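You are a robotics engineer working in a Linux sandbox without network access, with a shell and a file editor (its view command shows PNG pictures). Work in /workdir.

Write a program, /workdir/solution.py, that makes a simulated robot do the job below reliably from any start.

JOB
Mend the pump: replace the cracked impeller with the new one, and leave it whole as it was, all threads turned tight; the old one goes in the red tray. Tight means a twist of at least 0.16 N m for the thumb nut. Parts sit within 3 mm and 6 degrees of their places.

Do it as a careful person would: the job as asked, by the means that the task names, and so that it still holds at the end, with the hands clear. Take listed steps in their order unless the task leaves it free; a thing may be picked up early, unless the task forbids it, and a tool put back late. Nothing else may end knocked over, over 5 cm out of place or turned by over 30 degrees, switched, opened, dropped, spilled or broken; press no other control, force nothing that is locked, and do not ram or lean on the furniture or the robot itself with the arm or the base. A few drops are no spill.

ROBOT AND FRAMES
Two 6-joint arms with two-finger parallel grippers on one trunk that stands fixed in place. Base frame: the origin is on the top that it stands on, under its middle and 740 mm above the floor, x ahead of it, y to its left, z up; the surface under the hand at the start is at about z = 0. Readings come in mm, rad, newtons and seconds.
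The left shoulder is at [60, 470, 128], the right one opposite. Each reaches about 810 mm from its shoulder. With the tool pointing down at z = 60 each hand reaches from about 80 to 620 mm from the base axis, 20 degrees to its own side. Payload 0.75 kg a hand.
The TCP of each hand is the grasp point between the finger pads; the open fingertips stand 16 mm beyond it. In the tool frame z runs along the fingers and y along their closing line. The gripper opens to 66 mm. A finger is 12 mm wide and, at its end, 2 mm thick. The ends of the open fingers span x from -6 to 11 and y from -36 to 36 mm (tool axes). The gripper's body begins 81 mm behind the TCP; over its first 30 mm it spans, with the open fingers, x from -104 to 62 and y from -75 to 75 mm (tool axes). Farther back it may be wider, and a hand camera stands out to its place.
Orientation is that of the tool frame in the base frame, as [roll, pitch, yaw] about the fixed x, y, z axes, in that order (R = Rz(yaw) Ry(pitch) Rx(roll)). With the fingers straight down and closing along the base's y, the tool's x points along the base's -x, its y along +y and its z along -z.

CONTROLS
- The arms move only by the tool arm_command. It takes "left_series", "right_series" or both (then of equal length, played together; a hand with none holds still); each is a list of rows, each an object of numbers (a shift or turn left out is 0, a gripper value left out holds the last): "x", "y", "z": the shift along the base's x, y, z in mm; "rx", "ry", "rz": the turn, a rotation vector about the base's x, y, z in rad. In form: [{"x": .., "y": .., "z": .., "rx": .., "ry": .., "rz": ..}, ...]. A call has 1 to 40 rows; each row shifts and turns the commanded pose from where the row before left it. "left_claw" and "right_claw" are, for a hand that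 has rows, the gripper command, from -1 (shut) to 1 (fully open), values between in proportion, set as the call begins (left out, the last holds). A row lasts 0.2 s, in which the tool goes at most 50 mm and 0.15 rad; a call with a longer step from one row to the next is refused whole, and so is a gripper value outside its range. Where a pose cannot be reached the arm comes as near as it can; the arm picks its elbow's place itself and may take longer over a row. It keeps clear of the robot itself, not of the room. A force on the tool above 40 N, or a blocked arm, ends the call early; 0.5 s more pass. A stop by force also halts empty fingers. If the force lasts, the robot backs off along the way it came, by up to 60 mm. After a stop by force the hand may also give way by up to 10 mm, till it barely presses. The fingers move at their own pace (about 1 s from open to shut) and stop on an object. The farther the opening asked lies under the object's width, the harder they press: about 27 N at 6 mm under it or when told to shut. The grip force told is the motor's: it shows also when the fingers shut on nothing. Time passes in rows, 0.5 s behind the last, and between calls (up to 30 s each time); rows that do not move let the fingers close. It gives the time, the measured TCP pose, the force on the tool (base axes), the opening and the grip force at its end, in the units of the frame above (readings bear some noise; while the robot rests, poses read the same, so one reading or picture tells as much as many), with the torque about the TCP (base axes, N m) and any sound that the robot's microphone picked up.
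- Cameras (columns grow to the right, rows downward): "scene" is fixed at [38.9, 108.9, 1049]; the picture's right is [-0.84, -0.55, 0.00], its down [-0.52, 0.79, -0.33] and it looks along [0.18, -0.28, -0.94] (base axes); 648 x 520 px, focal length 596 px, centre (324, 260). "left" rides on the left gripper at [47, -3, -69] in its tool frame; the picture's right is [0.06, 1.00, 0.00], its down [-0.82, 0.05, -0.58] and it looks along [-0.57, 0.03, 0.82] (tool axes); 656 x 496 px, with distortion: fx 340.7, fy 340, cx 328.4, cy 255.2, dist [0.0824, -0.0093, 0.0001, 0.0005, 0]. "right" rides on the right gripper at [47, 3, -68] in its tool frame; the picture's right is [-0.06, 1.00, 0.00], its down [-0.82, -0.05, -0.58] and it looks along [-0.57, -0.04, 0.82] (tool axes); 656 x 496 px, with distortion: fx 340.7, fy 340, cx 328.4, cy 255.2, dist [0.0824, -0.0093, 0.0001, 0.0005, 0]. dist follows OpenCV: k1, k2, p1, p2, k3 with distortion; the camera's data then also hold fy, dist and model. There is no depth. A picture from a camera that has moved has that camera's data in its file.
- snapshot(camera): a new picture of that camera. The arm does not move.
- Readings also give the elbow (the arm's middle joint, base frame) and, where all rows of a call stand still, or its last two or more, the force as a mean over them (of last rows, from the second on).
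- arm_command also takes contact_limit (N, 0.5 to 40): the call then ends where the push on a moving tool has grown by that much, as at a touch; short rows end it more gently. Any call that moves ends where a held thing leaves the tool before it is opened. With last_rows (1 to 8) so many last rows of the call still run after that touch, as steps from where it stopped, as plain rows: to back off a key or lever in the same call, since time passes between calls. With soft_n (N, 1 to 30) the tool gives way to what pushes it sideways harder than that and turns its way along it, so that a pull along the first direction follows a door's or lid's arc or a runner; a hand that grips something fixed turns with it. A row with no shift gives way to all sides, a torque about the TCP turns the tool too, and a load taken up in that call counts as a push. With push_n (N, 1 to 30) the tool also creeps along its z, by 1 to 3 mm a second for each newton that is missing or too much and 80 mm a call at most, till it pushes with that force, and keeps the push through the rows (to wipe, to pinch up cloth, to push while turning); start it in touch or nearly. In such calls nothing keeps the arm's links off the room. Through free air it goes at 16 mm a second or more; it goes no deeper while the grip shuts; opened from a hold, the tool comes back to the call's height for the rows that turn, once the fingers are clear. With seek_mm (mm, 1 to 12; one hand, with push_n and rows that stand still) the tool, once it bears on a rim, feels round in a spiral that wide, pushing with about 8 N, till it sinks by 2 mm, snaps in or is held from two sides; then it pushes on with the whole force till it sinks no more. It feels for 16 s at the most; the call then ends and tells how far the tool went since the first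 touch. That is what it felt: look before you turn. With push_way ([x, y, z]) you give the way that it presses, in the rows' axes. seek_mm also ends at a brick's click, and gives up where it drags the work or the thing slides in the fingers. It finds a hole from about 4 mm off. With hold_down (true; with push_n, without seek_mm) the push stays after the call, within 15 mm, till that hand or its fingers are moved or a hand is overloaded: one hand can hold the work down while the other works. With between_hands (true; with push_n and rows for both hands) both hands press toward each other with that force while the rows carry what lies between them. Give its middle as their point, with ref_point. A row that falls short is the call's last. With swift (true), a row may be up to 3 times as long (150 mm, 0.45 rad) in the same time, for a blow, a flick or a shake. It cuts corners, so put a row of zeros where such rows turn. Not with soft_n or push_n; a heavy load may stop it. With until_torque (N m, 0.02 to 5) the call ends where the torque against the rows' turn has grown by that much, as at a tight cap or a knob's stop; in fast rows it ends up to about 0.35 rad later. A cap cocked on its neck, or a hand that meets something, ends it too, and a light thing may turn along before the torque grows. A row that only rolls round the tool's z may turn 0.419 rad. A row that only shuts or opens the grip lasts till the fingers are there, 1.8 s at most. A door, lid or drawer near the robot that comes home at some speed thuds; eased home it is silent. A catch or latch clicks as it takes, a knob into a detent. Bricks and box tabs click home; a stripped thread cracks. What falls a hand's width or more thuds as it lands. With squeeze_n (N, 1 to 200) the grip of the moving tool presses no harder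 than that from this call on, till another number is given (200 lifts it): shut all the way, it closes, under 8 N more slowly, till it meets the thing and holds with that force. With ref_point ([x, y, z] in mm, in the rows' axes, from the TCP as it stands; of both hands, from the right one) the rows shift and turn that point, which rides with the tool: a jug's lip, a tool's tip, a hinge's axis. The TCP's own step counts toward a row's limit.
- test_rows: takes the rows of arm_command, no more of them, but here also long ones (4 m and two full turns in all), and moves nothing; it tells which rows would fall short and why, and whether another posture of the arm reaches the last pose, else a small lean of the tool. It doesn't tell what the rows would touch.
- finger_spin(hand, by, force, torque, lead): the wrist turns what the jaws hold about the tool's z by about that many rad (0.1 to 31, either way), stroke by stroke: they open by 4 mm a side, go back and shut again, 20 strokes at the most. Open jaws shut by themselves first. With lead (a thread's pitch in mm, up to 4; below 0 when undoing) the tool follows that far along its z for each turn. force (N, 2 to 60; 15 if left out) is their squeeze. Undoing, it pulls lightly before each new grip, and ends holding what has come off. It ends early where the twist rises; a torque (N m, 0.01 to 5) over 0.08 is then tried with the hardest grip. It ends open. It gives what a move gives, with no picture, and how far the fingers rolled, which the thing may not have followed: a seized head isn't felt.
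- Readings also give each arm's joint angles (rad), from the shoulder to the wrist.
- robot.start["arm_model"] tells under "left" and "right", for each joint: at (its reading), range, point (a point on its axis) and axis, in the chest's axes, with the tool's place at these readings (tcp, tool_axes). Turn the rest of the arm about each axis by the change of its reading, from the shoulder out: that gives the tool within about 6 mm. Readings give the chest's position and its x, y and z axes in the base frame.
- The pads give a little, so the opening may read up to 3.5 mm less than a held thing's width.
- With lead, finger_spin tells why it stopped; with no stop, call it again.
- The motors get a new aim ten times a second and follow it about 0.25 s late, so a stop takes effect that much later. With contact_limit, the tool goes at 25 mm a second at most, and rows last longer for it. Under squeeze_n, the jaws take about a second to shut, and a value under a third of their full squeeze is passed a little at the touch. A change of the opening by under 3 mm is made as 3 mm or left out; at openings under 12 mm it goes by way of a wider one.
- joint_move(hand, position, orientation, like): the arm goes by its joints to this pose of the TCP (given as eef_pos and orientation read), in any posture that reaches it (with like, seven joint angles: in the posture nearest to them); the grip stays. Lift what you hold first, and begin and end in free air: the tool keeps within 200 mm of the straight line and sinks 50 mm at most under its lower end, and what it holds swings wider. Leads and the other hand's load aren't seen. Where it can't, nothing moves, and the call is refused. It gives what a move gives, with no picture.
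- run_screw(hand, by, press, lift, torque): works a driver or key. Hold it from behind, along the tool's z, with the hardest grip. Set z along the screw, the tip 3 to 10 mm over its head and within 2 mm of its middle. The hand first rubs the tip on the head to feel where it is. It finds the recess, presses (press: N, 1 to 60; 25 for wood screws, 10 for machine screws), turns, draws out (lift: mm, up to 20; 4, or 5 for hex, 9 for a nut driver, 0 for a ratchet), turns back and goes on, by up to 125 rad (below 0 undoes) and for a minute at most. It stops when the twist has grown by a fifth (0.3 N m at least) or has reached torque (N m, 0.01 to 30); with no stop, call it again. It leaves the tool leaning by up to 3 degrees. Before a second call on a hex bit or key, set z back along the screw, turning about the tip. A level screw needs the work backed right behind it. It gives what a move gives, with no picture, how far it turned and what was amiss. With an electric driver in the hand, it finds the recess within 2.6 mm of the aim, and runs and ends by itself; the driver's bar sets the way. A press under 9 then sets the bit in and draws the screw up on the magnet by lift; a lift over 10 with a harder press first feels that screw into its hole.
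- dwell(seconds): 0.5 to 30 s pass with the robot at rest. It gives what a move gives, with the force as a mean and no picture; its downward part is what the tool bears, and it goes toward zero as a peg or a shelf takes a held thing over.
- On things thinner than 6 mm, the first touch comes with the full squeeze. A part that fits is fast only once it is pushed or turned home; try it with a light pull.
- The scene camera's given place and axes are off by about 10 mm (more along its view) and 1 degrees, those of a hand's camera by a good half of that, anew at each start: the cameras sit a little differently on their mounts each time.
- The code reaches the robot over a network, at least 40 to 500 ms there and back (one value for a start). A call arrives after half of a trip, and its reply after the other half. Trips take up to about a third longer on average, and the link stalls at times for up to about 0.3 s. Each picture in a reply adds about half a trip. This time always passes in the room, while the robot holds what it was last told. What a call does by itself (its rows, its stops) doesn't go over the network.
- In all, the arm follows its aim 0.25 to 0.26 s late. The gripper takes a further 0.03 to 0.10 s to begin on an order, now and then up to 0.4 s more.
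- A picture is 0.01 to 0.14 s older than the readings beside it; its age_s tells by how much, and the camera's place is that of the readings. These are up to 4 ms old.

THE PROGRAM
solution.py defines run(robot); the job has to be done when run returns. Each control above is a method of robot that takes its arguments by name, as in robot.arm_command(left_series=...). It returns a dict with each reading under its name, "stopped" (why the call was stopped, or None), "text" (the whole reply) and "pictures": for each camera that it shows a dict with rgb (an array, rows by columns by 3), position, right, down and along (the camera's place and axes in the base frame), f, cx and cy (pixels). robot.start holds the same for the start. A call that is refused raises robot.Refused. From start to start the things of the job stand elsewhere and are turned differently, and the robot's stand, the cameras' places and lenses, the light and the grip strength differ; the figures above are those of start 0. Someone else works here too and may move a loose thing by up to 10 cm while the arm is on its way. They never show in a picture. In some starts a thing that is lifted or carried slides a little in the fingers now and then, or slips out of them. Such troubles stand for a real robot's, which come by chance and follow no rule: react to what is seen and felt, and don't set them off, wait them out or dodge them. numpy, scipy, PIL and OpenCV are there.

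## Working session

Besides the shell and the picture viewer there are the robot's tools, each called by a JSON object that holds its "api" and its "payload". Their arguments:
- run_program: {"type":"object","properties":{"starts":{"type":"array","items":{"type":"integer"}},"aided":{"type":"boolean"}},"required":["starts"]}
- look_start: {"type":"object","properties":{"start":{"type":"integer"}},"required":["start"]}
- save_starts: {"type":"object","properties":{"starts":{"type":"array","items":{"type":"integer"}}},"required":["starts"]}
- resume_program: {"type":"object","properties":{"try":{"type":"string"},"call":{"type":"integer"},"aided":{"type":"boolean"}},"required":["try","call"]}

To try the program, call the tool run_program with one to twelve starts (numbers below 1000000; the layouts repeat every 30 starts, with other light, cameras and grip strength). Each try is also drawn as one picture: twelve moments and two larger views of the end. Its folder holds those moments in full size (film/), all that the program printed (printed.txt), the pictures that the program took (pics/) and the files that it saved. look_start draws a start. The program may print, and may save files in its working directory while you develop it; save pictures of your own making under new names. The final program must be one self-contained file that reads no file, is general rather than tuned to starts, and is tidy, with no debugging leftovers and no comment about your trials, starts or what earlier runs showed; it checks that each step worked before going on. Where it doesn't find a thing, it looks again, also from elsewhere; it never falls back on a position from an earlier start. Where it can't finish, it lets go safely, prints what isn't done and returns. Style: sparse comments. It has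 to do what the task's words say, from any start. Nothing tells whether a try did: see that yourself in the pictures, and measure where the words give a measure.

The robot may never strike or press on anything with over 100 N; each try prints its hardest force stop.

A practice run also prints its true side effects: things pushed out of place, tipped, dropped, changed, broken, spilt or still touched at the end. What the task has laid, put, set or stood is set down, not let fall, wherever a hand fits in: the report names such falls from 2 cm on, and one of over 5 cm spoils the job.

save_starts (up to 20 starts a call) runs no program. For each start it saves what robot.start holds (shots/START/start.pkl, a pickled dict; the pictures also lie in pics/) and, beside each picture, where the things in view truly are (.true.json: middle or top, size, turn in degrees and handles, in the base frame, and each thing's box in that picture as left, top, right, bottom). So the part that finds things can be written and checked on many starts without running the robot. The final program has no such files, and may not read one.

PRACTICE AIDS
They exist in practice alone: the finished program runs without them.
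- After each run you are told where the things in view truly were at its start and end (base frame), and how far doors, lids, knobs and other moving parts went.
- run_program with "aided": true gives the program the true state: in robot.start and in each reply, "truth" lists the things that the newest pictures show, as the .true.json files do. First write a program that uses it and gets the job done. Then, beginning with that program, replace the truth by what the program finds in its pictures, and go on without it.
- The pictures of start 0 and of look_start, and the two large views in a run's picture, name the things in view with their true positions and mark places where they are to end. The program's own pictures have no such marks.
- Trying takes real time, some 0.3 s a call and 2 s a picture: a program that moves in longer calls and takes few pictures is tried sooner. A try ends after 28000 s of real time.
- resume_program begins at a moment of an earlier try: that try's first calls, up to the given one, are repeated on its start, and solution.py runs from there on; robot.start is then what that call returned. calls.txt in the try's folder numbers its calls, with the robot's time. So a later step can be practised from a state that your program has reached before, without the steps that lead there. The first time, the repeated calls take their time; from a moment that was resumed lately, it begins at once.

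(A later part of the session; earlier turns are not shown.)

```bash
cd /workdir; sed -n 420,900p solution.py
```

```text
    def seek(self, shape, guesses, radius, count, cell=2, level=False):
        """Slide each guess over the picture by up to radius pixels; returns the best few poses.

        level: slide it at its own height rather than across the line of sight.
        """
        n, found = int(radius / cell), []
        maps = np.pad(self.edge_maps(cell), ((0, 0), (n + 1, n + 1), (n + 1, n + 1)))
        for T in guesses:
            points, uv, normals, dark = self.outline(shape, inv(self.pose) @ T, 2.5 * cell)
            if len(points) < 12:
                continue
            way = np.round(np.arctan2(normals[:, 1], normals[:, 0]) * 8 / np.pi).astype(int)
            way = np.where(dark > 0, way % 16, np.where(dark < 0, (way + 8) % 16, 16 + way % 8))
            score = np.zeros((2 * n + 1, 2 * n + 1), np.float32)
            for k, (u, v) in zip(way, ((uv + .5) / cell).astype(int) + 1):
                score += maps[k, v:v + 2 * n + 1, u:u + 2 * n + 1]
            middle = apply(T, points.mean(0))
            local = apply(inv(self.pose), middle)
            for _ in range(2):
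                v, u = np.unravel_index(score.argmax(), score.shape)
                there = self.project(local) + (np.array([u, v]) - n) * cell
                there = self.ground(there, middle[2])[0] if level else apply(self.pose, self.rays(there)[0] * local[2])
                found.append((score[v, u] / (len(way) + 20), pose(there - middle) @ T))
                score[max(v - 3, 0):v + 4, max(u - 3, 0):u + 4] = -1
        return [T for _, T in sorted(found, key=lambda f: -f[0])[:count]]

    def best(self, shape, guesses, spread, pivot, reaches=(10, 6, 4, 3)):
        fits = [self.fit(shape, T, spread, pivot, reaches) for T in guesses]
        return max(fits, key=lambda f: f[0], default=(0., None))

    def tray(self, last=None):
        """Where the red tray is: a red rectangle of its size with no red around. Less will do where it last was."""
        seen, red = self.plan('red', 10.)
        cells, best = np.moveaxis(np.mgrid[-30:31, -30:31], 0, -1) * CELL, (1.3, None)
        likely = np.zeros(seen.shape) if last is None else np.exp(-.5 * (far(last) / 12) ** 2)

        def mean(image, mask):
            return cv2.filter2D(np.float32(image), -1, np.float32(mask / mask.sum()), borderType=cv2.BORDER_CONSTANT)

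        for angle in np.radians(np.arange(0, 180, 10)):
            beyond = (abs(cells @ rz(angle)[:2, :2]) - TRAY / 2).max(2)
            inside, band = beyond < -3, (beyond > 3) & (beyond < 18)
            score = .4 * likely + sum(mean(np.where(good, 1, -2 * seen), mask) / (.85 * mean(seen, mask) + .15)
                                      for good, mask in ((red, inside), (seen & ~red, band)))
            score *= np.minimum(mean(red, inside), mean(seen, band)) > .4 - .3 * likely
            at = np.unravel_index(score.argmax(), score.shape)
            if score[at] > best[0]:
                best = score[at], pose([*GRID[at], 0], rz(angle))
        return best[1]


# ---------------------------------------------------------------- arms

JOINTS = [0, 1, 3, 4, 5, 6]
SHOULDER, ROLL = 1, 5
SAG = np.radians([0, -.55, -.3, 0, -.1, 0])
FRICTION = np.radians([.17, 1.1, .55, .38, .38, .28])
SCATTER = np.radians([.07, .15, .17, .2, .13, .15])
ROLL_LIMIT = 2.8
STRETCH = 575.
PAD = np.array([0., 0., 10.])


def tool_pose(reply, side):
    return pose(reply[side + '_eef_pos'], Rotation.from_euler('xyz', reply[side + '_orientation']).as_matrix())


class Arm:
    """One arm, steered in joint space with its sag, friction and reading errors allowed for."""

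    def __init__(self, robot, side, sounds):
        start, model = robot.start, robot.start['arm_model'][side]
        chest = pose(start['chest position'], np.transpose(start['chest axes']))
        self.robot, self.side, self.sounds = robot, side, sounds
        self.signs = np.r_[np.ones(5), -np.sign(np.dot(model['axis'][-1], model['tool_axes'][2]))]
        self.zero, self.limits = np.array(model['at'])[JOINTS] * self.signs, np.array(model['range'])[JOINTS]
        self.points = apply(chest, np.array(model['point'])[JOINTS])
        self.axes = unit(np.array(model['axis'])[JOINTS] @ chest[:3, :3].T) * self.signs[:, None]
        self.home = chest @ pose(model['tcp'], Rotation.from_matrix(np.transpose(model['tool_axes'])).as_matrix())
        self.shoulder = self.points[SHOULDER]
        self.wrist = apply(inv(self.home), self.points[4])
        self.offset, self.shift, self.sights = np.zeros(6), np.zeros(3), []
        self.lag = np.c_[SAG, FRICTION]
        self.doubt = np.array([np.diag([.3 * f, .2 * f]) ** 2 for f in FRICTION])
        self.read(start)
        self.aim = self.q.copy()
        self.brightest = dict(start['pictures'][side])
        self.camera = inv(tool_pose(start, side)) @ Picture(self.brightest).pose
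        self.part = self.hold = self.grasp = None
        self.resting = self.adrift = False

    def fk(self, q):
        T, axes, points = np.eye(4), np.zeros((6, 3)), np.zeros((6, 3))
        for i, R in enumerate(turn(self.axes * (q - self.zero)[:, None])):
            axes[i], points[i] = T[:3, :3] @ self.axes[i], apply(T, self.points[i])
            T = T @ pose(self.points[i] - R @ self.points[i], R)
        T = T @ self.home
        return T, np.r_[np.cross(axes, T[:3, 3] - points).T, axes.T]

    def at(self, q=None):
        return pose(self.shift) @ self.fk((self.q if q is None else q) + self.offset)[0]

    def jacobian(self, q, point):
        T, J = self.fk(q + self.offset)
        J[:3] += np.cross(J[3:].T, T[:3, :3] @ point).T
        return J

    def ik(self, T, q):
        weight = np.array([1, 1, 1, 200, 200, 200.])
        for _ in range(40):
            F, J = self.fk(q + self.offset)
            miss, J = gap(T, pose(self.shift) @ F) * weight, J * weight[:, None]
            d = np.linalg.solve(J.T @ J + 4 * np.eye(6), J.T @ miss)
            q = q + d * min(1, .3 / max(abs(d).max(), 1e-9))
            if abs(d).max() < 1e-5:
                break
        if np.linalg.norm(miss) > 1 or (q < self.limits[:, 0] + .04).any() or (q > self.limits[:, 1] - .04).any():
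            raise Trouble(f'the {self.side} hand cannot reach {np.round(T[:3, 3])}')
        return q

    def read(self, reply):
        q = np.array(reply[self.side + '_joint angles'])[JOINTS] * self.signs
        T, J = self.fk(q)
        weight = np.array([1, 1, 1, 300, 300, 300.])
        J, miss = J * weight[:, None], gap(tool_pose(reply, self.side), T) * weight
        self.q = q + np.linalg.solve(J.T @ J + 1e4 * np.eye(6), J.T @ miss)
        self.opening, self.push = reply[self.side + '_opening'], reply[self.side + '_wrist_force'][2]
        self.squeeze, self.twist = reply[self.side + '_grasp_force'], reply[self.side + '_torque'][2]
        self.listen(reply)

    def listen(self, reply):
        self.sounds += re.findall(r'\b(pop|snap)\b', reply['text'])

    def heading(self, p):
        return np.arctan2(*(p - self.shift - self.shoulder)[1::-1])

    def distance(self, p):
        return np.hypot(*(p - self.shoulder)[:2])

    def roll_of(self, T):
        return wrap(yaw(T @ pose(R=DOWN)) - self.heading(T[:3, 3]))

    def facing(self, p, roll=0., lean=0.):
        """The tool at p, pointing down but for an outward lean."""
        return pose(p, rz(self.heading(np.array(p))) @ turn([0, -lean, 0]) @ rz(roll) @ DOWN)

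    def lean_for(self, T):
        outward = np.cross(unit((T[:3, 3] - self.shoulder) * [1, 1, 0]), UP)
        for lean in np.arange(0, .9, .02):
            leaning = pose(T[:3, 3], turn(outward * lean) @ T[:3, :3])
            if np.linalg.norm(apply(leaning, self.wrist) - self.shift - self.shoulder) < STRETCH:
                break
        return lean, leaning

    def within_reach(self, T):
        return self.lean_for(T)[1]

    def send(self, aims, **options):
        rows, last = [], self.aim
        for aim in aims:
            d = gap(self.fk(aim)[0], self.fk(last)[0])
            most = .41 if abs(aim - last)[:ROLL].max() < 1e-9 else .147
            n = int(max(np.linalg.norm(d[:3]) / 49, np.linalg.norm(d[3:]) / most)) + 1
            rows += [dict(zip(('x', 'y', 'z', 'rx', 'ry', 'rz'), (d / n).tolist()))] * n
            last = aim
        for i in range(0, len(rows), 40):
            reply = self.robot.arm_command(**{self.side + '_series': rows[i:i + 40]}, **options)
            if reply['stopped']:
                break
        self.read(reply)
        self.aim, self.resting = last.copy(), False
        if reply['stopped'] or 'out of reach' in reply['text']:
            self.aim, self.adrift = self.q.copy(), True
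            raise Trouble(f'the {self.side} arm was stopped')

    def follow(self, path, free=True, rest=0, **options):
        """Go through joint poses, leading each joint by its friction; free moves refine that lead."""
        path = np.r_[[self.q], path]
        steps, sag, friction = np.diff(path, axis=0), *self.lag.T
        way = np.zeros_like(steps)
        for j in range(6):
            side, k = np.clip((self.aim - self.q - sag)[j] / friction[j], -1, 1), 0
            while k < len(steps):
                end = k + 1
                while end < len(steps) and steps[end, j] * steps[k, j] >= 0 and (steps[k, j] or not steps[end, j]):
                    end += 1
                run = steps[k:end, j].sum()
                side = np.sign(run) if abs(run) > .4 * SCATTER[j] else side
                way[k:end, j], k = side, end
        aims = list(path[1:] + sag + way * friction)
        self.send(aims + aims[-1:] * rest, **options)
        free = free and not self.adrift and abs(self.push) < 5
        for j in np.flatnonzero(free * (abs(way[-1]) == 1) * (abs(self.q - path[0]) > 2 * SCATTER)):
            self.doubt[j, 0, 0] += (.03 * FRICTION[j] * (1 + 8 * abs(self.q - path[0])[:3].sum())) ** 2
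            h, miss = np.array([1, way[-1, j]]), path[-1, j] - self.q[j]
            spread = np.sqrt(h @ self.doubt[j] @ h + 2 * SCATTER[j] ** 2)
            gain = self.doubt[j] @ h / spread ** 2
            self.lag[j] += gain * np.clip(miss, -2.2 * spread, 2.2 * spread)
            self.doubt[j] -= np.outer(gain, h @ self.doubt[j])

    def line(self, T, q, speed):
        """Joint poses along an eased straight line, bent round the trunk where it would pass too near."""
        start = self.at(q)
        ends = np.array([start[:3, 3], T[:3, 3]])
        first, last = (rz(-self.heading(A[:3, 3])) @ A[:3, :3] for A in (start, T))
        spin = Rotation.from_matrix(last @ first.T).as_rotvec()
        clear = min(*np.hypot(*ends[:, :2].T), 160.)
        n = int(1.25 * max(np.linalg.norm(ends[1] - ends[0]) / (.2 * speed), np.linalg.norm(spin) / .11)) + 2
        path = []
        for t in np.arange(1, n + 1) / n:
            t -= .6 * np.sin(2 * np.pi * t) / (2 * np.pi)
            p = [1 - t, t] @ ends
            p[:2] *= max(clear / np.hypot(*p[:2]), 1)
            q = self.ik(pose(p, rz(self.heading(p)) @ turn(t * spin) @ first), q)
            path.append(q)
        return path

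    def move(self, T, speed=60., **options):
        self.follow(self.line(T, self.q, speed), **options)

    def travel(self, T, height, **options):
        """Go up to that height, roll, cross over and come down to T."""
        here, path = self.at(), [self.q]
        if here[2, 3] < height - 5:
            path += self.line(self.within_reach(raised(here, height - here[2, 3])), self.q, 140.)
        roll = self.roll_of(T) - self.roll_of(self.at(path[-1]))
        if abs(roll) > .5:
            n = int(abs(roll) / .38) + 1
            path += [path[-1] + np.eye(6)[ROLL] * roll * k / n for k in range(1, n + 1)]
        if T[2, 3] < height - 5:
            path += self.line(self.within_reach(raised(T, height - T[2, 3])), path[-1], 110. if self.part else 200.)
        self.follow(path[1:] + self.line(T, path[-1], 140.), rest=1, **options)

    def error(self, T, point=PAD):
        return gap(T @ pose(point), self.at() @ pose(point))

    def settle(self, T, point=PAD, side=.8, height=2., lean=.025, spin=.05, tries=8):
        """Correct the pose by small steps, each with the few joints that help most."""
        allowed, stuck = np.array([side, side, height, lean, lean, spin]), np.zeros(6)
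        for _ in range(tries):
            miss = self.error(T, point) / allowed
            if np.hypot(*miss[:2]) < 1 and abs(miss[2:]).max() < 1:
                return
            J, plans = self.jacobian(self.q, point) / allowed[:, None], []
            for use in list(itertools.product((False, True), repeat=6))[1:]:
                use, d = np.array(use), np.zeros(6)
                d[use] = np.linalg.lstsq(J[:, use], miss, rcond=None)[0]
                plans.append((((miss - J @ d) ** 2).sum() + .6 * ((J * SCATTER)[:, use] ** 2).sum(), d))
            start, d = self.q, min(plans, key=lambda plan: plan[0])[1]
            d += stuck * (stuck * d > 0)
            n = int(abs(d).max() / .014) + 1
            self.follow(start + d * np.arange(1, n + 1)[:, None] / n)
            stuck = .5 * d * (abs(self.q - start) < .3 * abs(d))

    def shoulder_turn(self, q, dz):
        return np.eye(6)[SHOULDER] * dz / self.jacobian(q, PAD)[2, SHOULDER]

    def dip(self, dz, pace=4):
        """Sink or press by the shoulder alone, so that no other joint slips."""
        down = self.shoulder_turn(self.q, -dz)
        slack = self.q[SHOULDER] + self.lag[SHOULDER] @ [1, np.sign(down[SHOULDER])] - self.aim[SHOULDER]
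        taut = self.aim + np.eye(6)[SHOULDER] * slack * (slack * down[SHOULDER] > 0)
        n = int(abs(dz) / pace) + 1
        self.send([taut + down * k / n for k in range(1, n + 1)])

    def poised(self, T, dz):
        """The pose from which a dip of dz ends at T."""
        q = self.ik(T, self.q)
        return self.at(q + self.shoulder_turn(q, dz))

    def relax(self):
        slack = self.q + self.lag[:, 0]
        n = int(np.linalg.norm(gap(self.fk(slack)[0], self.fk(self.aim)[0])[:3]) / 12) + 1
        self.send(np.linspace(self.aim, slack, n + 1)[1:])

    def jaws(self, width):
        return {self.side + '_claw': float(np.clip(width / 33 - 1, -1, 1))}

    def open_to(self, width):
        self.send([self.aim] * 4, **self.jaws(width))

    def roll_to(self, angle, pace=.41, wait=0, **options):
        n = int(abs(angle - self.aim[ROLL]) / pace) + 1
        step = np.eye(6)[ROLL] * (angle - self.aim[ROLL]) / n
        self.send([self.aim] * wait + [self.aim + k * step for k in range(1, n + 1)], **options)

    def jump(self, q):
        """Go to joint angles q; unlike rows, this leaves no doubt where the motors are aimed."""
        T, like = self.fk(q)[0], np.insert(q * self.signs, 2, 0)
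        self.read(self.robot.joint_move(hand=self.side, position=T[:3, 3].tolist(), like=like.tolist(),
                                        orientation=Rotation.from_matrix(T[:3, :3]).as_euler('xyz').tolist()))
        self.aim, self.adrift = q.copy(), False

    def rest(self):
        if not self.resting:
            T = self.facing([self.shoulder[0] + 170, .94 * self.shoulder[1], 260])
            self.jump(self.ik(T, np.radians([10, -34, 115, 0, 100, 0])))
            self.resting = True

    def picture(self):
        reply = self.robot.snapshot(camera=self.side)
        self.listen(reply)
        picture = Picture(reply['pictures'][self.side])
        picture.joints = self.q
        return self.place(picture)

    def place(self, picture, laden=True):
        picture.pose = self.at() @ self.camera
        picture.screen = moved(fingers(self.opening, 64.), inv(self.camera))
        if self.part and laden:
            picture.screen += moved(self.part.shape, inv(self.camera) @ self.hold)
        return picture

    def calibrate(self, picture):
        """Find how the camera sits on the hand from the open fingers, which are dark in every picture."""
        self.brightest['rgb'] = np.maximum(self.brightest['rgb'][:, :, :3], picture.rgb)
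        merged, shape = Picture(self.brightest), fingers(self.opening)
        merged.pose = self.camera
        guesses = merged.seek(shape, [pose(self.camera[:3, 2] * d) for d in range(-18, 19, 6)], 60, 6)
        score, T = merged.best(shape, guesses, (8, 8, 8, .008, .008, .008), pose(), (16, 8, 4, 3))
        if score > .7:
            self.camera = inv(T) @ self.camera
        self.place(picture)

    def learn(self, epoch, T):
        """Estimate the joints' reading errors: the pump, seen at T, stands level and still on the table."""
        if self.sights and abs(self.q - self.sights[-1][1]).max() < .04:
            return
        self.sights = self.sights[-40:] + [(epoch, self.q, inv(self.at() @ self.camera) @ T)]
        for _ in range(3):
            H = np.eye(6) / np.radians(2.5) ** 2
            g, before = -H @ self.offset, None
            for epoch, q, seen in self.sights:
                T, J = self.at(q) @ self.camera @ seen, self.jacobian(q, apply(self.camera, seen[:3, 3]))
                e = np.r_[T[:3, 3], -T[1, 2], T[0, 2], yaw(T)]
                terms = [(J[2:5], e[2:5], np.array([1.2, .006, .006]))]
                if before and before[0] == epoch:
                    change = np.r_[(e - before[2])[:2], wrap(e[5] - before[2][5])]
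                    terms.append(((J - before[1])[[0, 1, 5]], change, np.array([1., 1., .006])))
                before = epoch, J, e
                for A, r, sigma in terms:
                    A, r = A / sigma[:, None], r / sigma
                    weight = 1 / (1 + r @ r / 30)
                    H, g = H + weight * A.T @ A, g - weight * A.T @ r
            self.offset = self.offset + np.linalg.solve(H, g)


# ---------------------------------------------------------------- the job

STILL = 1e-3
HOVER = 7.
TIGHT = .3
NUT_STIFFNESS = .55
TRIES = 6
PULLING_LEAN, HOLDING_LEAN, TIPPING_LEAN = .55, 1.08, .78
LOOKOUTS = [(140, 240), (290, 240), (290, 100), (140, 100), (130, 380), (290, 380)]


def best_cell(score):
    if score.max() == -np.inf:
        raise Trouble('there is no room on the table')
    return pose([*GRID[np.unravel_index(score.argmax(), score.shape)], 0])


class Part:
    """A part of the pump. While fitted it stands rise mm over its seat; while loose it is at T.

    tumbles: for each tilt at which it may lie after a fall, where along its axis it is gripped then.
    flanks: the turns about that axis at which it lies.
    """

    def __init__(self, name, shape, colour, seat, pin, grip, width, tumbles, flanks=(0.,)):
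        self.name, self.shape, self.colour, self.seat = name, shape, colour, pose(seat)
        self.entry, self.grip, self.width = pin - seat[2], grip, width
        self.corners = np.concatenate([solid.corners for solid in shape])
        self.height, self.radius = self.corners[:, 2].max(), np.hypot(*self.corners[:, :2].T).max()
        self.middle = UP * self.height / 2
        self.pinches, self.flanks, self.stances = {0.: grip - PAD[2], **tumbles}, flanks, [0.]
        self.share, self.plumb = .1 if shape is COVER else .3, shape is COVER or shape is NUT
        self.fitted, self.rise, self.T, self.floor = True, 0., None, 0.

    def stance(self):
        return min(self.pinches, key=lambda tipped: abs(tipped - tilt(self.T)))

    def resting(self, T, tipped, flank, turned=0.):
        """Its pose on its floor, with its middle where T has it."""
        R = rz(yaw(T) + turned - flank) @ turn([0, tipped, 0]) @ rz(flank)
        p = apply(T, self.middle) - R @ self.middle
        return pose([*p[:2], self.floor - (self.corners @ R[2]).min()], R)


class Job:
    def __init__(self, robot):
        self.robot, self.sounds = robot, []
        self.arms = [Arm(robot, side, self.sounds) for side in ('left', 'right')]
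        self.nuts = [Part('thumb nut', NUT, 'black', [x, 0, 78], STUD_TOP, 33, 25.3,
                          {1.26: 25, 1.57: 25, np.pi: 7}) for x in (-STUD_X, STUD_X)]
        self.cover = Part('cover', COVER, 'blue', [0, 0, 72], STUD_TOP, 57, 20.9, {1.8: 48}, (1.2, 1.94))
        self.cap = Part('shaft cap', CAP, 'green', [0, 0, 89], SHAFT_TOP, 22, 13.6, {1.57: 6.6, np.pi: 3})
        self.old, self.new = (Part(name, IMPELLER, colour, [0, 0, 57.5], SHAFT_TOP, 34, 12.8, {2.08: 4})
                              for name, colour in (('cracked impeller', 'brown'), ('new impeller', 'blue')))
        self.new.fitted, self.new.floor = False, TRAY_FLOOR
        self.parts = [*self.nuts, self.cover, self.cap, self.old, self.new]
        self.todo = [('take off', part) for part in (*self.nuts, self.cover, self.cap)] + [('discard', self.old)]
        self.todo += [('fit', part) for part in (self.new, self.cap, self.cover, *self.nuts)]
        self.pump = self.tray = self.missing = self.stuck = None
        self.free = np.zeros(GRID.shape[:2])
        self.feet = (far(pose()) < 60) | (np.minimum(*(far(pose(arm.shoulder)) for arm in self.arms)) < 130)
        self.scene_shift, self.epoch, self.reseated = np.zeros(3), 0, False

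    # ---- looking

    def assembly(self, without=None):
        shape = list(PUMP)
        for part in [*self.nuts, self.cover] if self.cover.fitted else self.parts:
            if part is self.missing and part is not without:
                shape += blank(moved(part.shape, part.seat))
            elif part.fitted and part is not without:
                shape += moved(part.shape, raised(part.seat, part.rise))
        return shape

    def loose(self, but):
        return [part for part in self.parts if part is not but and not part.fitted and part.T is not None]

    def top(self):
        return max(solid.corners[:, 2].max() for solid in self.assembly())

    def place(self, part):
        return self.pump @ raised(part.seat, part.rise) if part.fitted else part.T

    def scene(self):
        for arm in self.arms:
            arm.rest()
        picture = Picture(self.robot.snapshot(camera='scene')['pictures']['scene'])
        picture.pose = pose(self.scene_shift) @ picture.pose
        return picture

    def chart(self, picture, weight):
        seen, table = picture.plan('table')
        self.free = np.clip(self.free + weight * np.where(table, 1, -1. * seen), -2, 2)

    def bench(self):
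        """Where a part may stand: near the robot or on the open table, but not on the leaflet, which depicts parts."""
        free = cv2.morphologyEx(np.uint8(self.free >= 0), cv2.MORPH_OPEN, disc(14))
        _, labels = cv2.connectedComponents(free)
        table = labels == np.bincount(labels[free > 0], self.free[free > 0], 1).argmax()
        table = cv2.erode(cv2.dilate(np.uint8(table), disc(50)), disc(28)) > 0
        return (abs(GRID[..., 0] - 170) < np.where(table, 260, 150)) & ~self.feet

    def spot_pump(self, picture, places, radius):
        shape = self.assembly()
        for place in places:
            guesses = [pose([*place[:2], 0], rz(a)) for a in np.radians(np.arange(0, 360, 12))]
            guesses = picture.seek(shape, guesses, radius, 8, level=True)
            score, T = picture.best(shape, guesses, (10, 10, 10, .03, .03, .15), pose(UP * 60))
            if score > .35:
                score, T = picture.best(shape, [T, T @ pose(R=rz(np.pi))], (10, 10, 20, .04, .04, .15), pose(UP * 60))
            if score > .6 and abs(T[2, 3]) < 50 and tilt(T) < .2:
                return T

    def view(self, arm, p, height, roll=0.):
        """Take the hand camera to where it has a good view of p on the table."""
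        T = arm.facing([*p[:2], height], roll) @ pose([.2 * height, 0, 0])
        T = pose(unit(T[:3, 3] * [1, 1, 0]) * max(140 - np.hypot(*T[:2, 3]), 0)) @ T
        arm.travel(arm.within_reach(T), min(height, self.cruise(arm)), **({} if arm.part else arm.jaws(66)))

    def find_pump(self, arm, anew=False):
        """Look for the pump from high up, first where it is thought to be."""
        known = [] if self.pump is None else [self.pump[:3, 3]]
        for place in known + [(200, 0), (170, 140), (170, -140), (320, 0)]:
            self.view(arm, place, 250)
            picture = arm.picture()
            if anew:
                arm.calibrate(picture)
            around = picture.ground([(u, v) for v in (130, 270) for u in (330, 170, 490)], 60)
            T = self.spot_pump(picture, [place, *around], 110)
            if T is not None:
                if not anew and abs(gap(T, self.pump)[5]) > np.pi / 2:
                    T = T @ pose(R=rz(np.pi))
                self.epoch += 1
```

```bash
cd /workdir; sed -n 900,1330p solution.py
```

```text
                self.epoch += 1
                self.pump = T
                return self.look(arm, picture=picture)
        raise Trouble('the pump is not to be seen')

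    def survey(self):
        """Chart the table, and bring the cameras and both arms to agree on where the pump is."""
        scene = self.scene()
        spotted = self.pump = self.spot_pump(scene, [(210, 10), (210, 150), (210, -150)], 130)
        known = None
        for arm in sorted(self.arms, key=lambda a: a.distance(spotted[:3, 3]) if spotted is not None else 0):
            self.clear_for(arm)
            pictures = [self.find_pump(arm, anew=True)]
            for roll in (1.2, -1.2):
                self.view(arm, self.pump[:3, 3], 180, roll)
                picture = arm.picture()
                arm.calibrate(picture)
                pictures.append(self.look(arm, picture=picture))
            if any(T is not None and apart(T, self.pump) > most for T, most in ((known, 45), (spotted, 70))):
                raise Trouble('the pump has moved')
            if known is None:
                known = self.pump
            else:
                arm.shift = arm.shift + (known - self.pump)[:3, 3] * [1, 1, 0]
                self.pump = pose(arm.shift) @ self.pump
            for picture in pictures:
                picture.pose = arm.at(picture.joints) @ arm.camera
                self.chart(picture, .6)
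        if spotted is not None:
            self.scene_shift = (known - spotted)[:3, 3]
            scene.pose = pose(self.scene_shift) @ scene.pose
        self.chart(scene, 1)
        self.tray = scene.tray()
        self.new.T = next(iter(self.match(scene, self.new, self.candidates(scene, self.new), 12)), None)

    def look(self, arm, focus=None, picture=None, also=()):
        """Measure the pump, and any part in the hand, with the hand camera."""
        picture = picture or arm.picture()
        if arm.part:
            self.check_hold(arm, picture)
        shape, pivot = self.assembly(arm.part), pose(UP * 80) if focus is None else raised(focus.seat, 15)
        for radius, turns, count in ((40, [0], 2), (200, np.arange(-.6, .61, .15), 6)):
            guesses = picture.seek(shape, [self.pump @ pose(R=rz(a)) for a in turns], radius, count, level=count > 2)
            guesses = [self.pump, *also, *guesses]
            score, T = picture.best(shape, guesses, (6, 6, 6, .04, .04, .1), pivot, (12, 8, 5, 3, 3))
            if score > (.35 if abs(gap(T @ pivot, self.pump @ pivot) / [4, 4, 4, .05, .05, .08]).max() < 1 else .5):
                break
        else:
            raise Trouble('the pump is not where it was')
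        seen = inv(arm.at()) @ T
        slack = 1 if arm.squeeze > 5 else 2
        if len(arm.sights) < 3 or score > .5 and abs(T[2, 3]) < 5 * slack and tilt(T) < .04 * slack:
            arm.learn(self.epoch, T)
        self.pump = arm.at() @ seen
        arm.place(picture)
        if focus and tilt(self.pump) < .07:
            level = upright(self.pump @ pivot) @ inv(pivot)
            agrees, T = picture.fit(shape, level, (3, 3, 1, STILL, STILL, .05), pivot, (6, 4, 3))
            if agrees > score - .1:
                self.pump = T
        return picture

    def measure(self, picture, part, rises):
        """How high a part stands over its seat, or None if it is not on the pump."""
        guesses = [self.pump @ raised(part.seat, rise) for rise in rises]
        rest = blank(moved(self.assembly(part), inv(raised(part.seat, np.mean(rises)))))
        fits = [picture.fit(part.shape + rest, T, (.6, .6, 3, .003, .003, .01), pose(), (8, 4, 3)) for T in guesses]
        score, T = max(fits, key=lambda fit: fit[0] + picture.share(part.colour, part.shape, fit[1]))
        if score > .45 and picture.share(part.colour, part.shape, T) > part.share:
            return (inv(self.pump @ part.seat) @ T)[2, 3]
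        if score > .3 and picture.share(part.colour, part.shape, guesses[0]) > .6:
            return rises[0]

    def check_hold(self, arm, picture):
        """Measure how the held part sits between the fingers, and whether it has slid there."""
        part, tool = arm.part, arm.at()
        if abs(arm.opening - part.width) > 4:
            raise Trouble(f'the {part.name} is not in the fingers')
        arm.place(picture, laden=False)
        pivot, sway = inv(arm.grasp) @ pose(PAD), .01 if part is self.cap else .02
        score, T = picture.fit(part.shape, tool @ arm.grasp, (.7, .7, 1, .01, sway, .03), pivot, (6, 4, 3))
        if score < .72:
            slides = [tool @ arm.grasp @ pivot @ pose([x, 0, z], turn([0, a, 0])) @ inv(pivot)
                      for x in (-4, 0, 4) for z in (-4, 0, 4, 8) for a in (-.2, 0, .2)]
            other = picture.best(part.shape, slides, (1.5, .7, 1.5, .01, 2 * sway, .03), pivot, (8, 5, 3, 3))
            if other[0] > max(score + .12, .55):
                score, T = other
                arm.grasp = inv(tool) @ T
        if score > .45:
            arm.hold = inv(tool) @ T
        arm.place(picture)

    def vane_turn(self, arm, picture):
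        """How far the new impeller's vanes are turned from the line of the studs, along which they belong."""
        T = arm.at() @ arm.hold if arm.part else self.place(self.new)
        guesses = [T @ pose(R=rz(a)) for a in np.radians(np.arange(0, 60, 10))]
        arm.place(picture, laden=False)
        score, T = picture.best(blank(IMPELLER) + VANES, guesses, (1, 1, 1, .01, .01, .1), pose())
        return wrap(6 * (yaw(T) - yaw(self.pump))) / 6 if score > .45 else 0.

    def match(self, picture, part, places, radius):
        """Poses near these at which the picture shows the part, the best first."""
        fits, others = [], [other.T @ pose(other.middle) for other in self.loose(part)]
        ways = [(tipped, flank) for tipped in part.stances for flank in (part.flanks if tipped else [0.])]
        for place, (tipped, flank) in itertools.product(places, ways):
            turns, count, spread = [0], 2, (6, 6, 2.5, .008, .008, STILL)
            if 0 < tipped < np.pi:
                turns, count, spread = np.arange(0, 6.2, .2), 4, (6, 6, 4, .05, .05, .2)
            elif part is self.cover:
                turns, spread = np.arange(-1.5, 1.6, .15), (6, 6, 2.5, .008, .008, .1)
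            guesses = [part.resting(place, tipped, flank, angle) for angle in turns]
            guesses = picture.seek(part.shape, guesses, radius, count, level=True)
            for guess in [part.resting(place, tipped, flank), *guesses]:
                score, T = picture.fit(part.shape, guess, spread, inv(guess) @ pose(apply(guess, part.middle)))
                score += min(picture.share(part.colour, part.shape, T) / (6 * part.share), .55)
                taken = covers(self.feet, T) or any(apart(T @ pose(part.middle), other) < 20 for other in others)
                shown = picture.sees(apply(inv(picture.pose) @ T, part.corners)).mean()
                if score > (.93 if tipped == part.stances[0] else 1.05) and shown > .7 and not taken:
                    fits.append((score, T))
        return [T for _, T in sorted(fits, key=lambda fit: -fit[0])]

    def orient_cap(self, picture, T):
        """The cap's ends differ only by the bore: go by the end in view, or else by how it lay before."""
        cap = self.cap
        facing = unit(apply(inv(T), picture.pose[:3, 3]) - cap.middle)[2]
        middle, rim = (picture.brightness(apply(T, np.c_[ring(r), np.full(32, cap.height * (facing > 0))]))
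                       for r in (1., 5.4))
        right = (middle < rim - .2) == (facing < 0) if abs(facing) > .3 else T[:3, 2] @ cap.T[:3, 2] > 0
        return T if right else T @ pose(2 * cap.middle, DOWN)

    def candidates(self, picture, part):
        """Where patches of the part's colour are, the likeliest first."""
        area = part.radius * max(part.radius, part.height / 2)
        places = picture.blobs(part.colour, part.floor + part.height / 3, .6 * part.share * area, 8 * area)
        last = part.T if part.T is not None else pose([150, 0, 0])
        places, bench = [pose([*p[:2], part.floor], rz(yaw(last))) for p in places], self.bench()
        places = [T for T in places if apart(T, self.pump) > 45 and covers(bench, T)]
        return sorted(places, key=lambda T: apart(T, last) / 1000 - picture.share(part.colour, part.shape, T))[:6]

    def locate(self, arm, part):
        """Measure a loose part with the hand camera; returns the picture if it shows the part."""
        picture = arm.picture()
        picture.block(self.assembly()[1:], self.pump)
        found = self.match(picture, part, [part.T], 60) or self.match(picture, part, self.candidates(picture, part), 40)
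        if found:
            part.T = self.orient_cap(picture, found[0]) if part is self.cap and any(part.stances) else found[0]
            return picture

    def tour(self, places, arms, height=170):
        """Take a hand camera to each of these places in turn and then all over the table."""
        stops = [(min(arms, key=lambda arm: arm.distance(p)), p) for p in places]
        for arm in sorted(arms, key=lambda arm: arm.resting):
            side = np.sign(arm.shoulder[1])
            stops += [(arm, np.array([x, side * y, 0])) for x, y in LOOKOUTS]
        for arm, p in stops:
            if arm.distance(p) < 620:
                self.clear_for(arm)
                self.view(arm, p, height)
                yield arm, p

    def search(self, part):
        """Look for a loose part where it was, then where the scene camera suggests, then all over."""
        def hints():
            if part.T is not None:
                yield [part.T[:3, 3]], 1
            scene = self.scene()
            scene.block(self.assembly()[1:], self.pump)
            yield [T[:3, 3] for T in self.candidates(scene, part)[:4]], None

        for places, most in hints():
            for arm, p in itertools.islice(self.tour(places, self.arms), most):
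                part.T = pose([*p[:2], part.floor], np.eye(3) if part.T is None else part.T[:3, :3])
                if self.locate(arm, part):
                    return
        raise Trouble(f'the {part.name} is not to be seen')

    def check_seat(self, part):
        """Look whether a part is on the pump."""
        seat = self.pump @ part.seat
        arm = min(self.arms, key=lambda arm: arm.distance(seat[:3, 3]))
        self.clear_for(arm)
        arm.travel(arm.within_reach(arm.facing(apply(seat, UP * (part.grip + 55)))), self.cruise(arm))
        rise = self.measure(self.look(arm, part), part, np.arange(0, part.entry, 3))
        if rise is not None and not (part.fitted and abs(rise - part.rise) < 1.6):
            part.rise = max(rise, 0)
        part.fitted, self.missing = rise is not None, None

    def find_tray(self, arms):
        for arm, _ in self.tour([] if self.tray is None else [self.tray[:3, 3]], arms):
            tray = arm.picture().tray(self.tray)
            if tray is not None:
                self.tray = tray
                return
        raise Trouble('the red tray is not to be seen')

    def room(self, part):
        """For each cell of the grid, how much bare table a part would have around it there."""
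        free = cv2.morphologyEx(np.uint8(self.free > 0), cv2.MORPH_CLOSE, np.ones((3, 3), np.uint8))
        free = np.pad(free[1:-1, 1:-1], 1)
        rooms = [cv2.distanceTransform(free, cv2.DIST_L2, 5) * CELL, far(self.pump) - 105, far(pose()) - 95,
                 GRID[..., 0] - 30] + [far(T) - 95 for T in (self.tray, self.new.T) if T is not None]
        room = np.minimum.reduce(rooms) - part.radius / 2
        for other in self.loose(part):
            room = np.minimum(room, far(other.T) - other.radius - part.radius)
        return room

    def free_spot(self, arms, part):
        """A bare place on the table with room for the hand, within reach of these arms."""
        room, reach = self.room(part), np.max([far(pose(arm.shoulder)) for arm in arms], 0)
        score = np.minimum(room, 55) - .06 * far(self.pump)
        score -= .15 * (np.maximum(GRID[..., 0] - 300, 0) + np.maximum(210 - far(pose()), 0))
        score[(reach < 200) | (reach > (550 if arms[1:] else 510)) | (room < 15)] = -np.inf
        return best_cell(score)

    # ---- handling

    def other(self, arm):
        return self.arms[arm is self.arms[0]]

    def clear_for(self, arm):
        self.other(arm).rest()

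    def cruise(self, arm):
        return self.top() + 14 + (arm.part.grip if arm.part else 18)

    def grip_pose(self, arm, part, roll, lean=0.):
        return arm.facing(apply(self.place(part), UP * part.grip) - PAD, roll, lean) @ pose(-PAD)

    def cover_roll(self, arm, T, near):
        """The roll at which the fingers close along the cover's length."""
        roll = arm.roll_of(T @ pose(R=DOWN)) + np.pi / 2
        return near + wrap(2 * (roll - near)) / 2

    def holding(self, arm, T, roll=None):
        """The tool pose that stands the held part upright at T; given a roll, turned as that needs."""
        tool = upright(T) @ inv(arm.hold)
        if roll is None:
            return tool
        return pose(T[:3, 3], rz(yaw(T) + roll - arm.roll_of(tool))) @ inv(arm.hold)

    def sight(self, arm, part):
        """Measure the part that the hand is about to grip."""
        if not part.fitted:
            picture = self.locate(arm, part)
            if not picture:
                raise Trouble(f'the {part.name} is not where it was')
            return picture
        picture = self.look(arm, part)
        rise = self.measure(picture, part, [part.rise])
        if rise is None:
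            raise Trouble(f'the {part.name} is not on the pump')
        if abs(rise - part.rise) > (1.6 if part in self.nuts else 3):
            part.rise += .6 * (rise - part.rise)
        return picture

    def roomy_roll(self, arm, picture, part):
        """The roll at which the fingers come down clear of whatever stands beside a round part."""
        points = [(x, side * (arm.opening / 2 + y), 16 - back) for back in (0, 8, 16, 24) for side in (-1, 1)
                  for x in np.linspace(-4 - .36 * back, 10 + .2 * back, 4) for y in np.linspace(0, 4 + .45 * back, 3)]
        costs = {}
        for roll in (0, .4, -.4, .8, -.8, 1.2, -1.2, 1.57, -1.57):
            blocked, unseen = picture.clutter(apply(self.grip_pose(arm, part, roll), points), moved(part.shape, part.T))
            costs[roll] = blocked + .15 * unseen + .05 * abs(roll)
            if roll == 0 and blocked < .03:
                break
        return min(costs, key=costs.get)

    def approach(self, arm, part, roll=0., lean=0.):
        """Bring the open fingers round a part."""
        def goal():
            turned = self.cover_roll(arm, self.place(part), roll) if part is self.cover else roll
            return self.grip_pose(arm, part, turned, lean)

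        def above():
            return arm.within_reach(raised(goal(), 45 if part.fitted else 85 - part.grip / 2))

        def come(height):
            if self.cramped(part):
                raise Trouble(f'there is no room for the hand at the {part.name}')
            arm.travel(above(), height, **arm.jaws(part.width + 13))

        come(self.cruise(arm))
        for _ in range(3):
            picture = self.sight(arm, part)
            if not (part.fitted or part is self.cover or lean > .04 or roll):
                roll = self.roomy_roll(arm, picture, part)
            miss = arm.error(above())
            if np.hypot(*miss[:2]) < 12 and abs(miss[5]) < .3:
                break
            come(self.cruise(arm) if np.hypot(*miss[:2]) > 30 else 0)
        arm.move(raised(goal(), 24))
        arm.settle(raised(goal(), 24), side=2.5, height=5, tries=2)
        arm.move(goal(), 25, contact_limit=14)
        for _ in range(3):
            self.sight(arm, part)
            miss = arm.error(goal())
            if np.hypot(*miss[:2]) > 7:
                break
            arm.settle(goal(), side=1., lean=.02)
            if np.linalg.norm(miss[:3]) < 4:
                return arm.relax()
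        raise Trouble(f'the hand does not get round the {part.name}')

    def grip(self, arm, part):
        if part is self.cap and part.fitted:
            arm.dip(-1)  # a hand that already strains upward cannot push the cap deeper as it shuts
        arm.open_to(0)
        self.epoch += part.fitted
        if abs(arm.opening - part.width) > 3:
            raise Trouble(f'the fingers missed the {part.name}')
        self.claim(arm, part)

    def claim(self, arm, part):
        hold = inv(arm.at()) @ upright(self.place(part))
        hold[:3, :3] = swing(hold[:3, 2], unit(hold[:3, 2] * [1, 0, 1])) @ hold[:3, :3]
        hold[1, 3] = 0
        arm.part, arm.hold, arm.grasp = part, hold, hold

    def lift(self, arm, part):
        """Draw the gripped part straight up and make sure that it came, and nothing else."""
        gripped, pump, part.T = arm.at(), self.pump, self.place(part)
        if not part.fitted:
            arm.move(raised(gripped, 25), 35)
            return self.check_hold(arm, arm.picture())
        if part is self.cap:
            arm.dip(-18, pace=50)
        else:
            arm.move(raised(gripped, max(part.entry + HOVER - part.rise, 0)), 35, free=False)
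        for pulls in range(7 if self.stuck is part else 3):
            if pulls:
                arm.dip(-7)
            self.epoch += 1
            picture = arm.picture()
            self.check_hold(arm, picture)
            try:
                self.look(arm, part, picture, also=[arm.at() @ inv(gripped) @ pump])
            except Trouble:
                if part is self.cap and self.sounds[-1:] != ['pop']:
                    break
                part.fitted = False
                raise
            if self.held_rise(arm) > part.entry + 1:
                part.fitted = False
                return
            if self.pump[2, 3] > pump[2, 3] + 5 or tilt(self.pump) > tilt(pump) + .07:
                break
        self.pump, self.stuck = pump, part
        arm.relax()
        arm.move(gripped, 20, free=False)
        self.release(arm)
        raise Trouble(f'the {part.name} does not come off the pump')

    def seat_lean(self, arm, part):
        """How far the hand has to lean to hold a part over its seat."""
        return arm.lean_for(arm.facing(apply(self.pump @ part.seat, UP * (part.entry + HOVER + part.grip))))[0]

    def reach_for(self, arm, part):
        """Grip a part in a way that suits its place on the pump."""
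        roll, lean = 0., 0. if part.plumb else self.seat_lean(arm, part)
        if part is self.cover and not part.fitted:
            turned = yaw(part.T) - arm.heading(part.T[:3, 3]) - yaw(self.pump) + arm.heading(self.pump[:3, 3])
            roll = wrap(self.cover_roll(arm, self.pump, 0.) + turned)
            roll -= np.pi * np.sign(roll) * (abs(roll) > 2.4)
        self.approach(arm, part, roll, lean)
        self.grip(arm, part)

    def hold_down(self, arm):
        """Press the pump to the table with one finger, laid on its rim next to the stud."""
        self.clear_for(arm)
        self.find_pump(arm)
        frame, away = pose(self.pump[:3, 3], rz(arm.heading(self.pump[:3, 3]))), np.sign(arm.shoulder[1])
        stud = away * min((apply(inv(frame) @ self.pump, nut.seat[:3, 3]) for nut in self.nuts), key=lambda p: p[0])[1]
        aside = np.clip(stud - 9 if stud > -10 else stud + 29, -15, 15)
        p = apply(frame, [-np.sqrt(22 ** 2 - aside ** 2) - 10, away * (aside + 34), 87])
        T = arm.facing(p, 0., HOLDING_LEAN)
        arm.travel(raised(T, 30), 170, **arm.jaws(66))
        arm.move(raised(T, 6))
        arm.dip(8)
        self.press(arm, 26, 14)

    def pull_cap(self, arm):
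        """Pull the cap off while the other hand holds the pump down."""
        helper = self.other(arm)
        try:
            self.hold_down(helper)
            self.approach(arm, self.cap, 0., PULLING_LEAN)
            self.grip(arm, self.cap)
            self.lift(arm, self.cap)
        finally:
            helper.relax()
            helper.move(helper.at() @ pose([-8, 0, -70]), free=False)
            helper.rest()

    def take(self, arm, part):
        if part is self.cap is self.stuck and part.fitted:
            self.pull_cap(arm)
        elif arm.part is not part:
            (self.unscrew if part.fitted and part in self.nuts else self.reach_for)(arm, part)
            self.lift(arm, part)

    def release(self, arm):
        part, arm.part = arm.part, None
        part.T = arm.at() @ arm.hold
        arm.relax()
        arm.open_to(part.width + 13)

    def carry(self, arm, spot, height):
        """Bring the held part over a spot; returns the picture that shows it still in the hand."""
        roll = np.clip(arm.q[ROLL], -1.6, 1.6) if arm.part is self.cover else 0.
        arm.travel(arm.within_reach(self.holding(arm, raised(spot, height), roll)), self.cruise(arm))
        picture = arm.picture()
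        self.check_hold(arm, picture)
        return picture

    def lower(self, arm, T):
        """Go down to T, and on until the held part bears on the ground."""
        arm.move(raised(T, 8))
        touch = arm.push + 3.5
        arm.move(raised(T, -1), 25, free=False)
        self.press(arm, touch, 4)

    def set_down(self, arm, spot):
        part = arm.part
        self.lower(arm, self.holding(arm, spot, arm.roll_of(arm.at())))
        self.release(arm)
        part.floor = spot[2, 3]
        arm.move(raised(arm.at(), 35))
        if not self.locate(arm, part):
            raise Trouble(f'the {part.name} does not stand where it was put')

    def park(self, arm, *takers):
```

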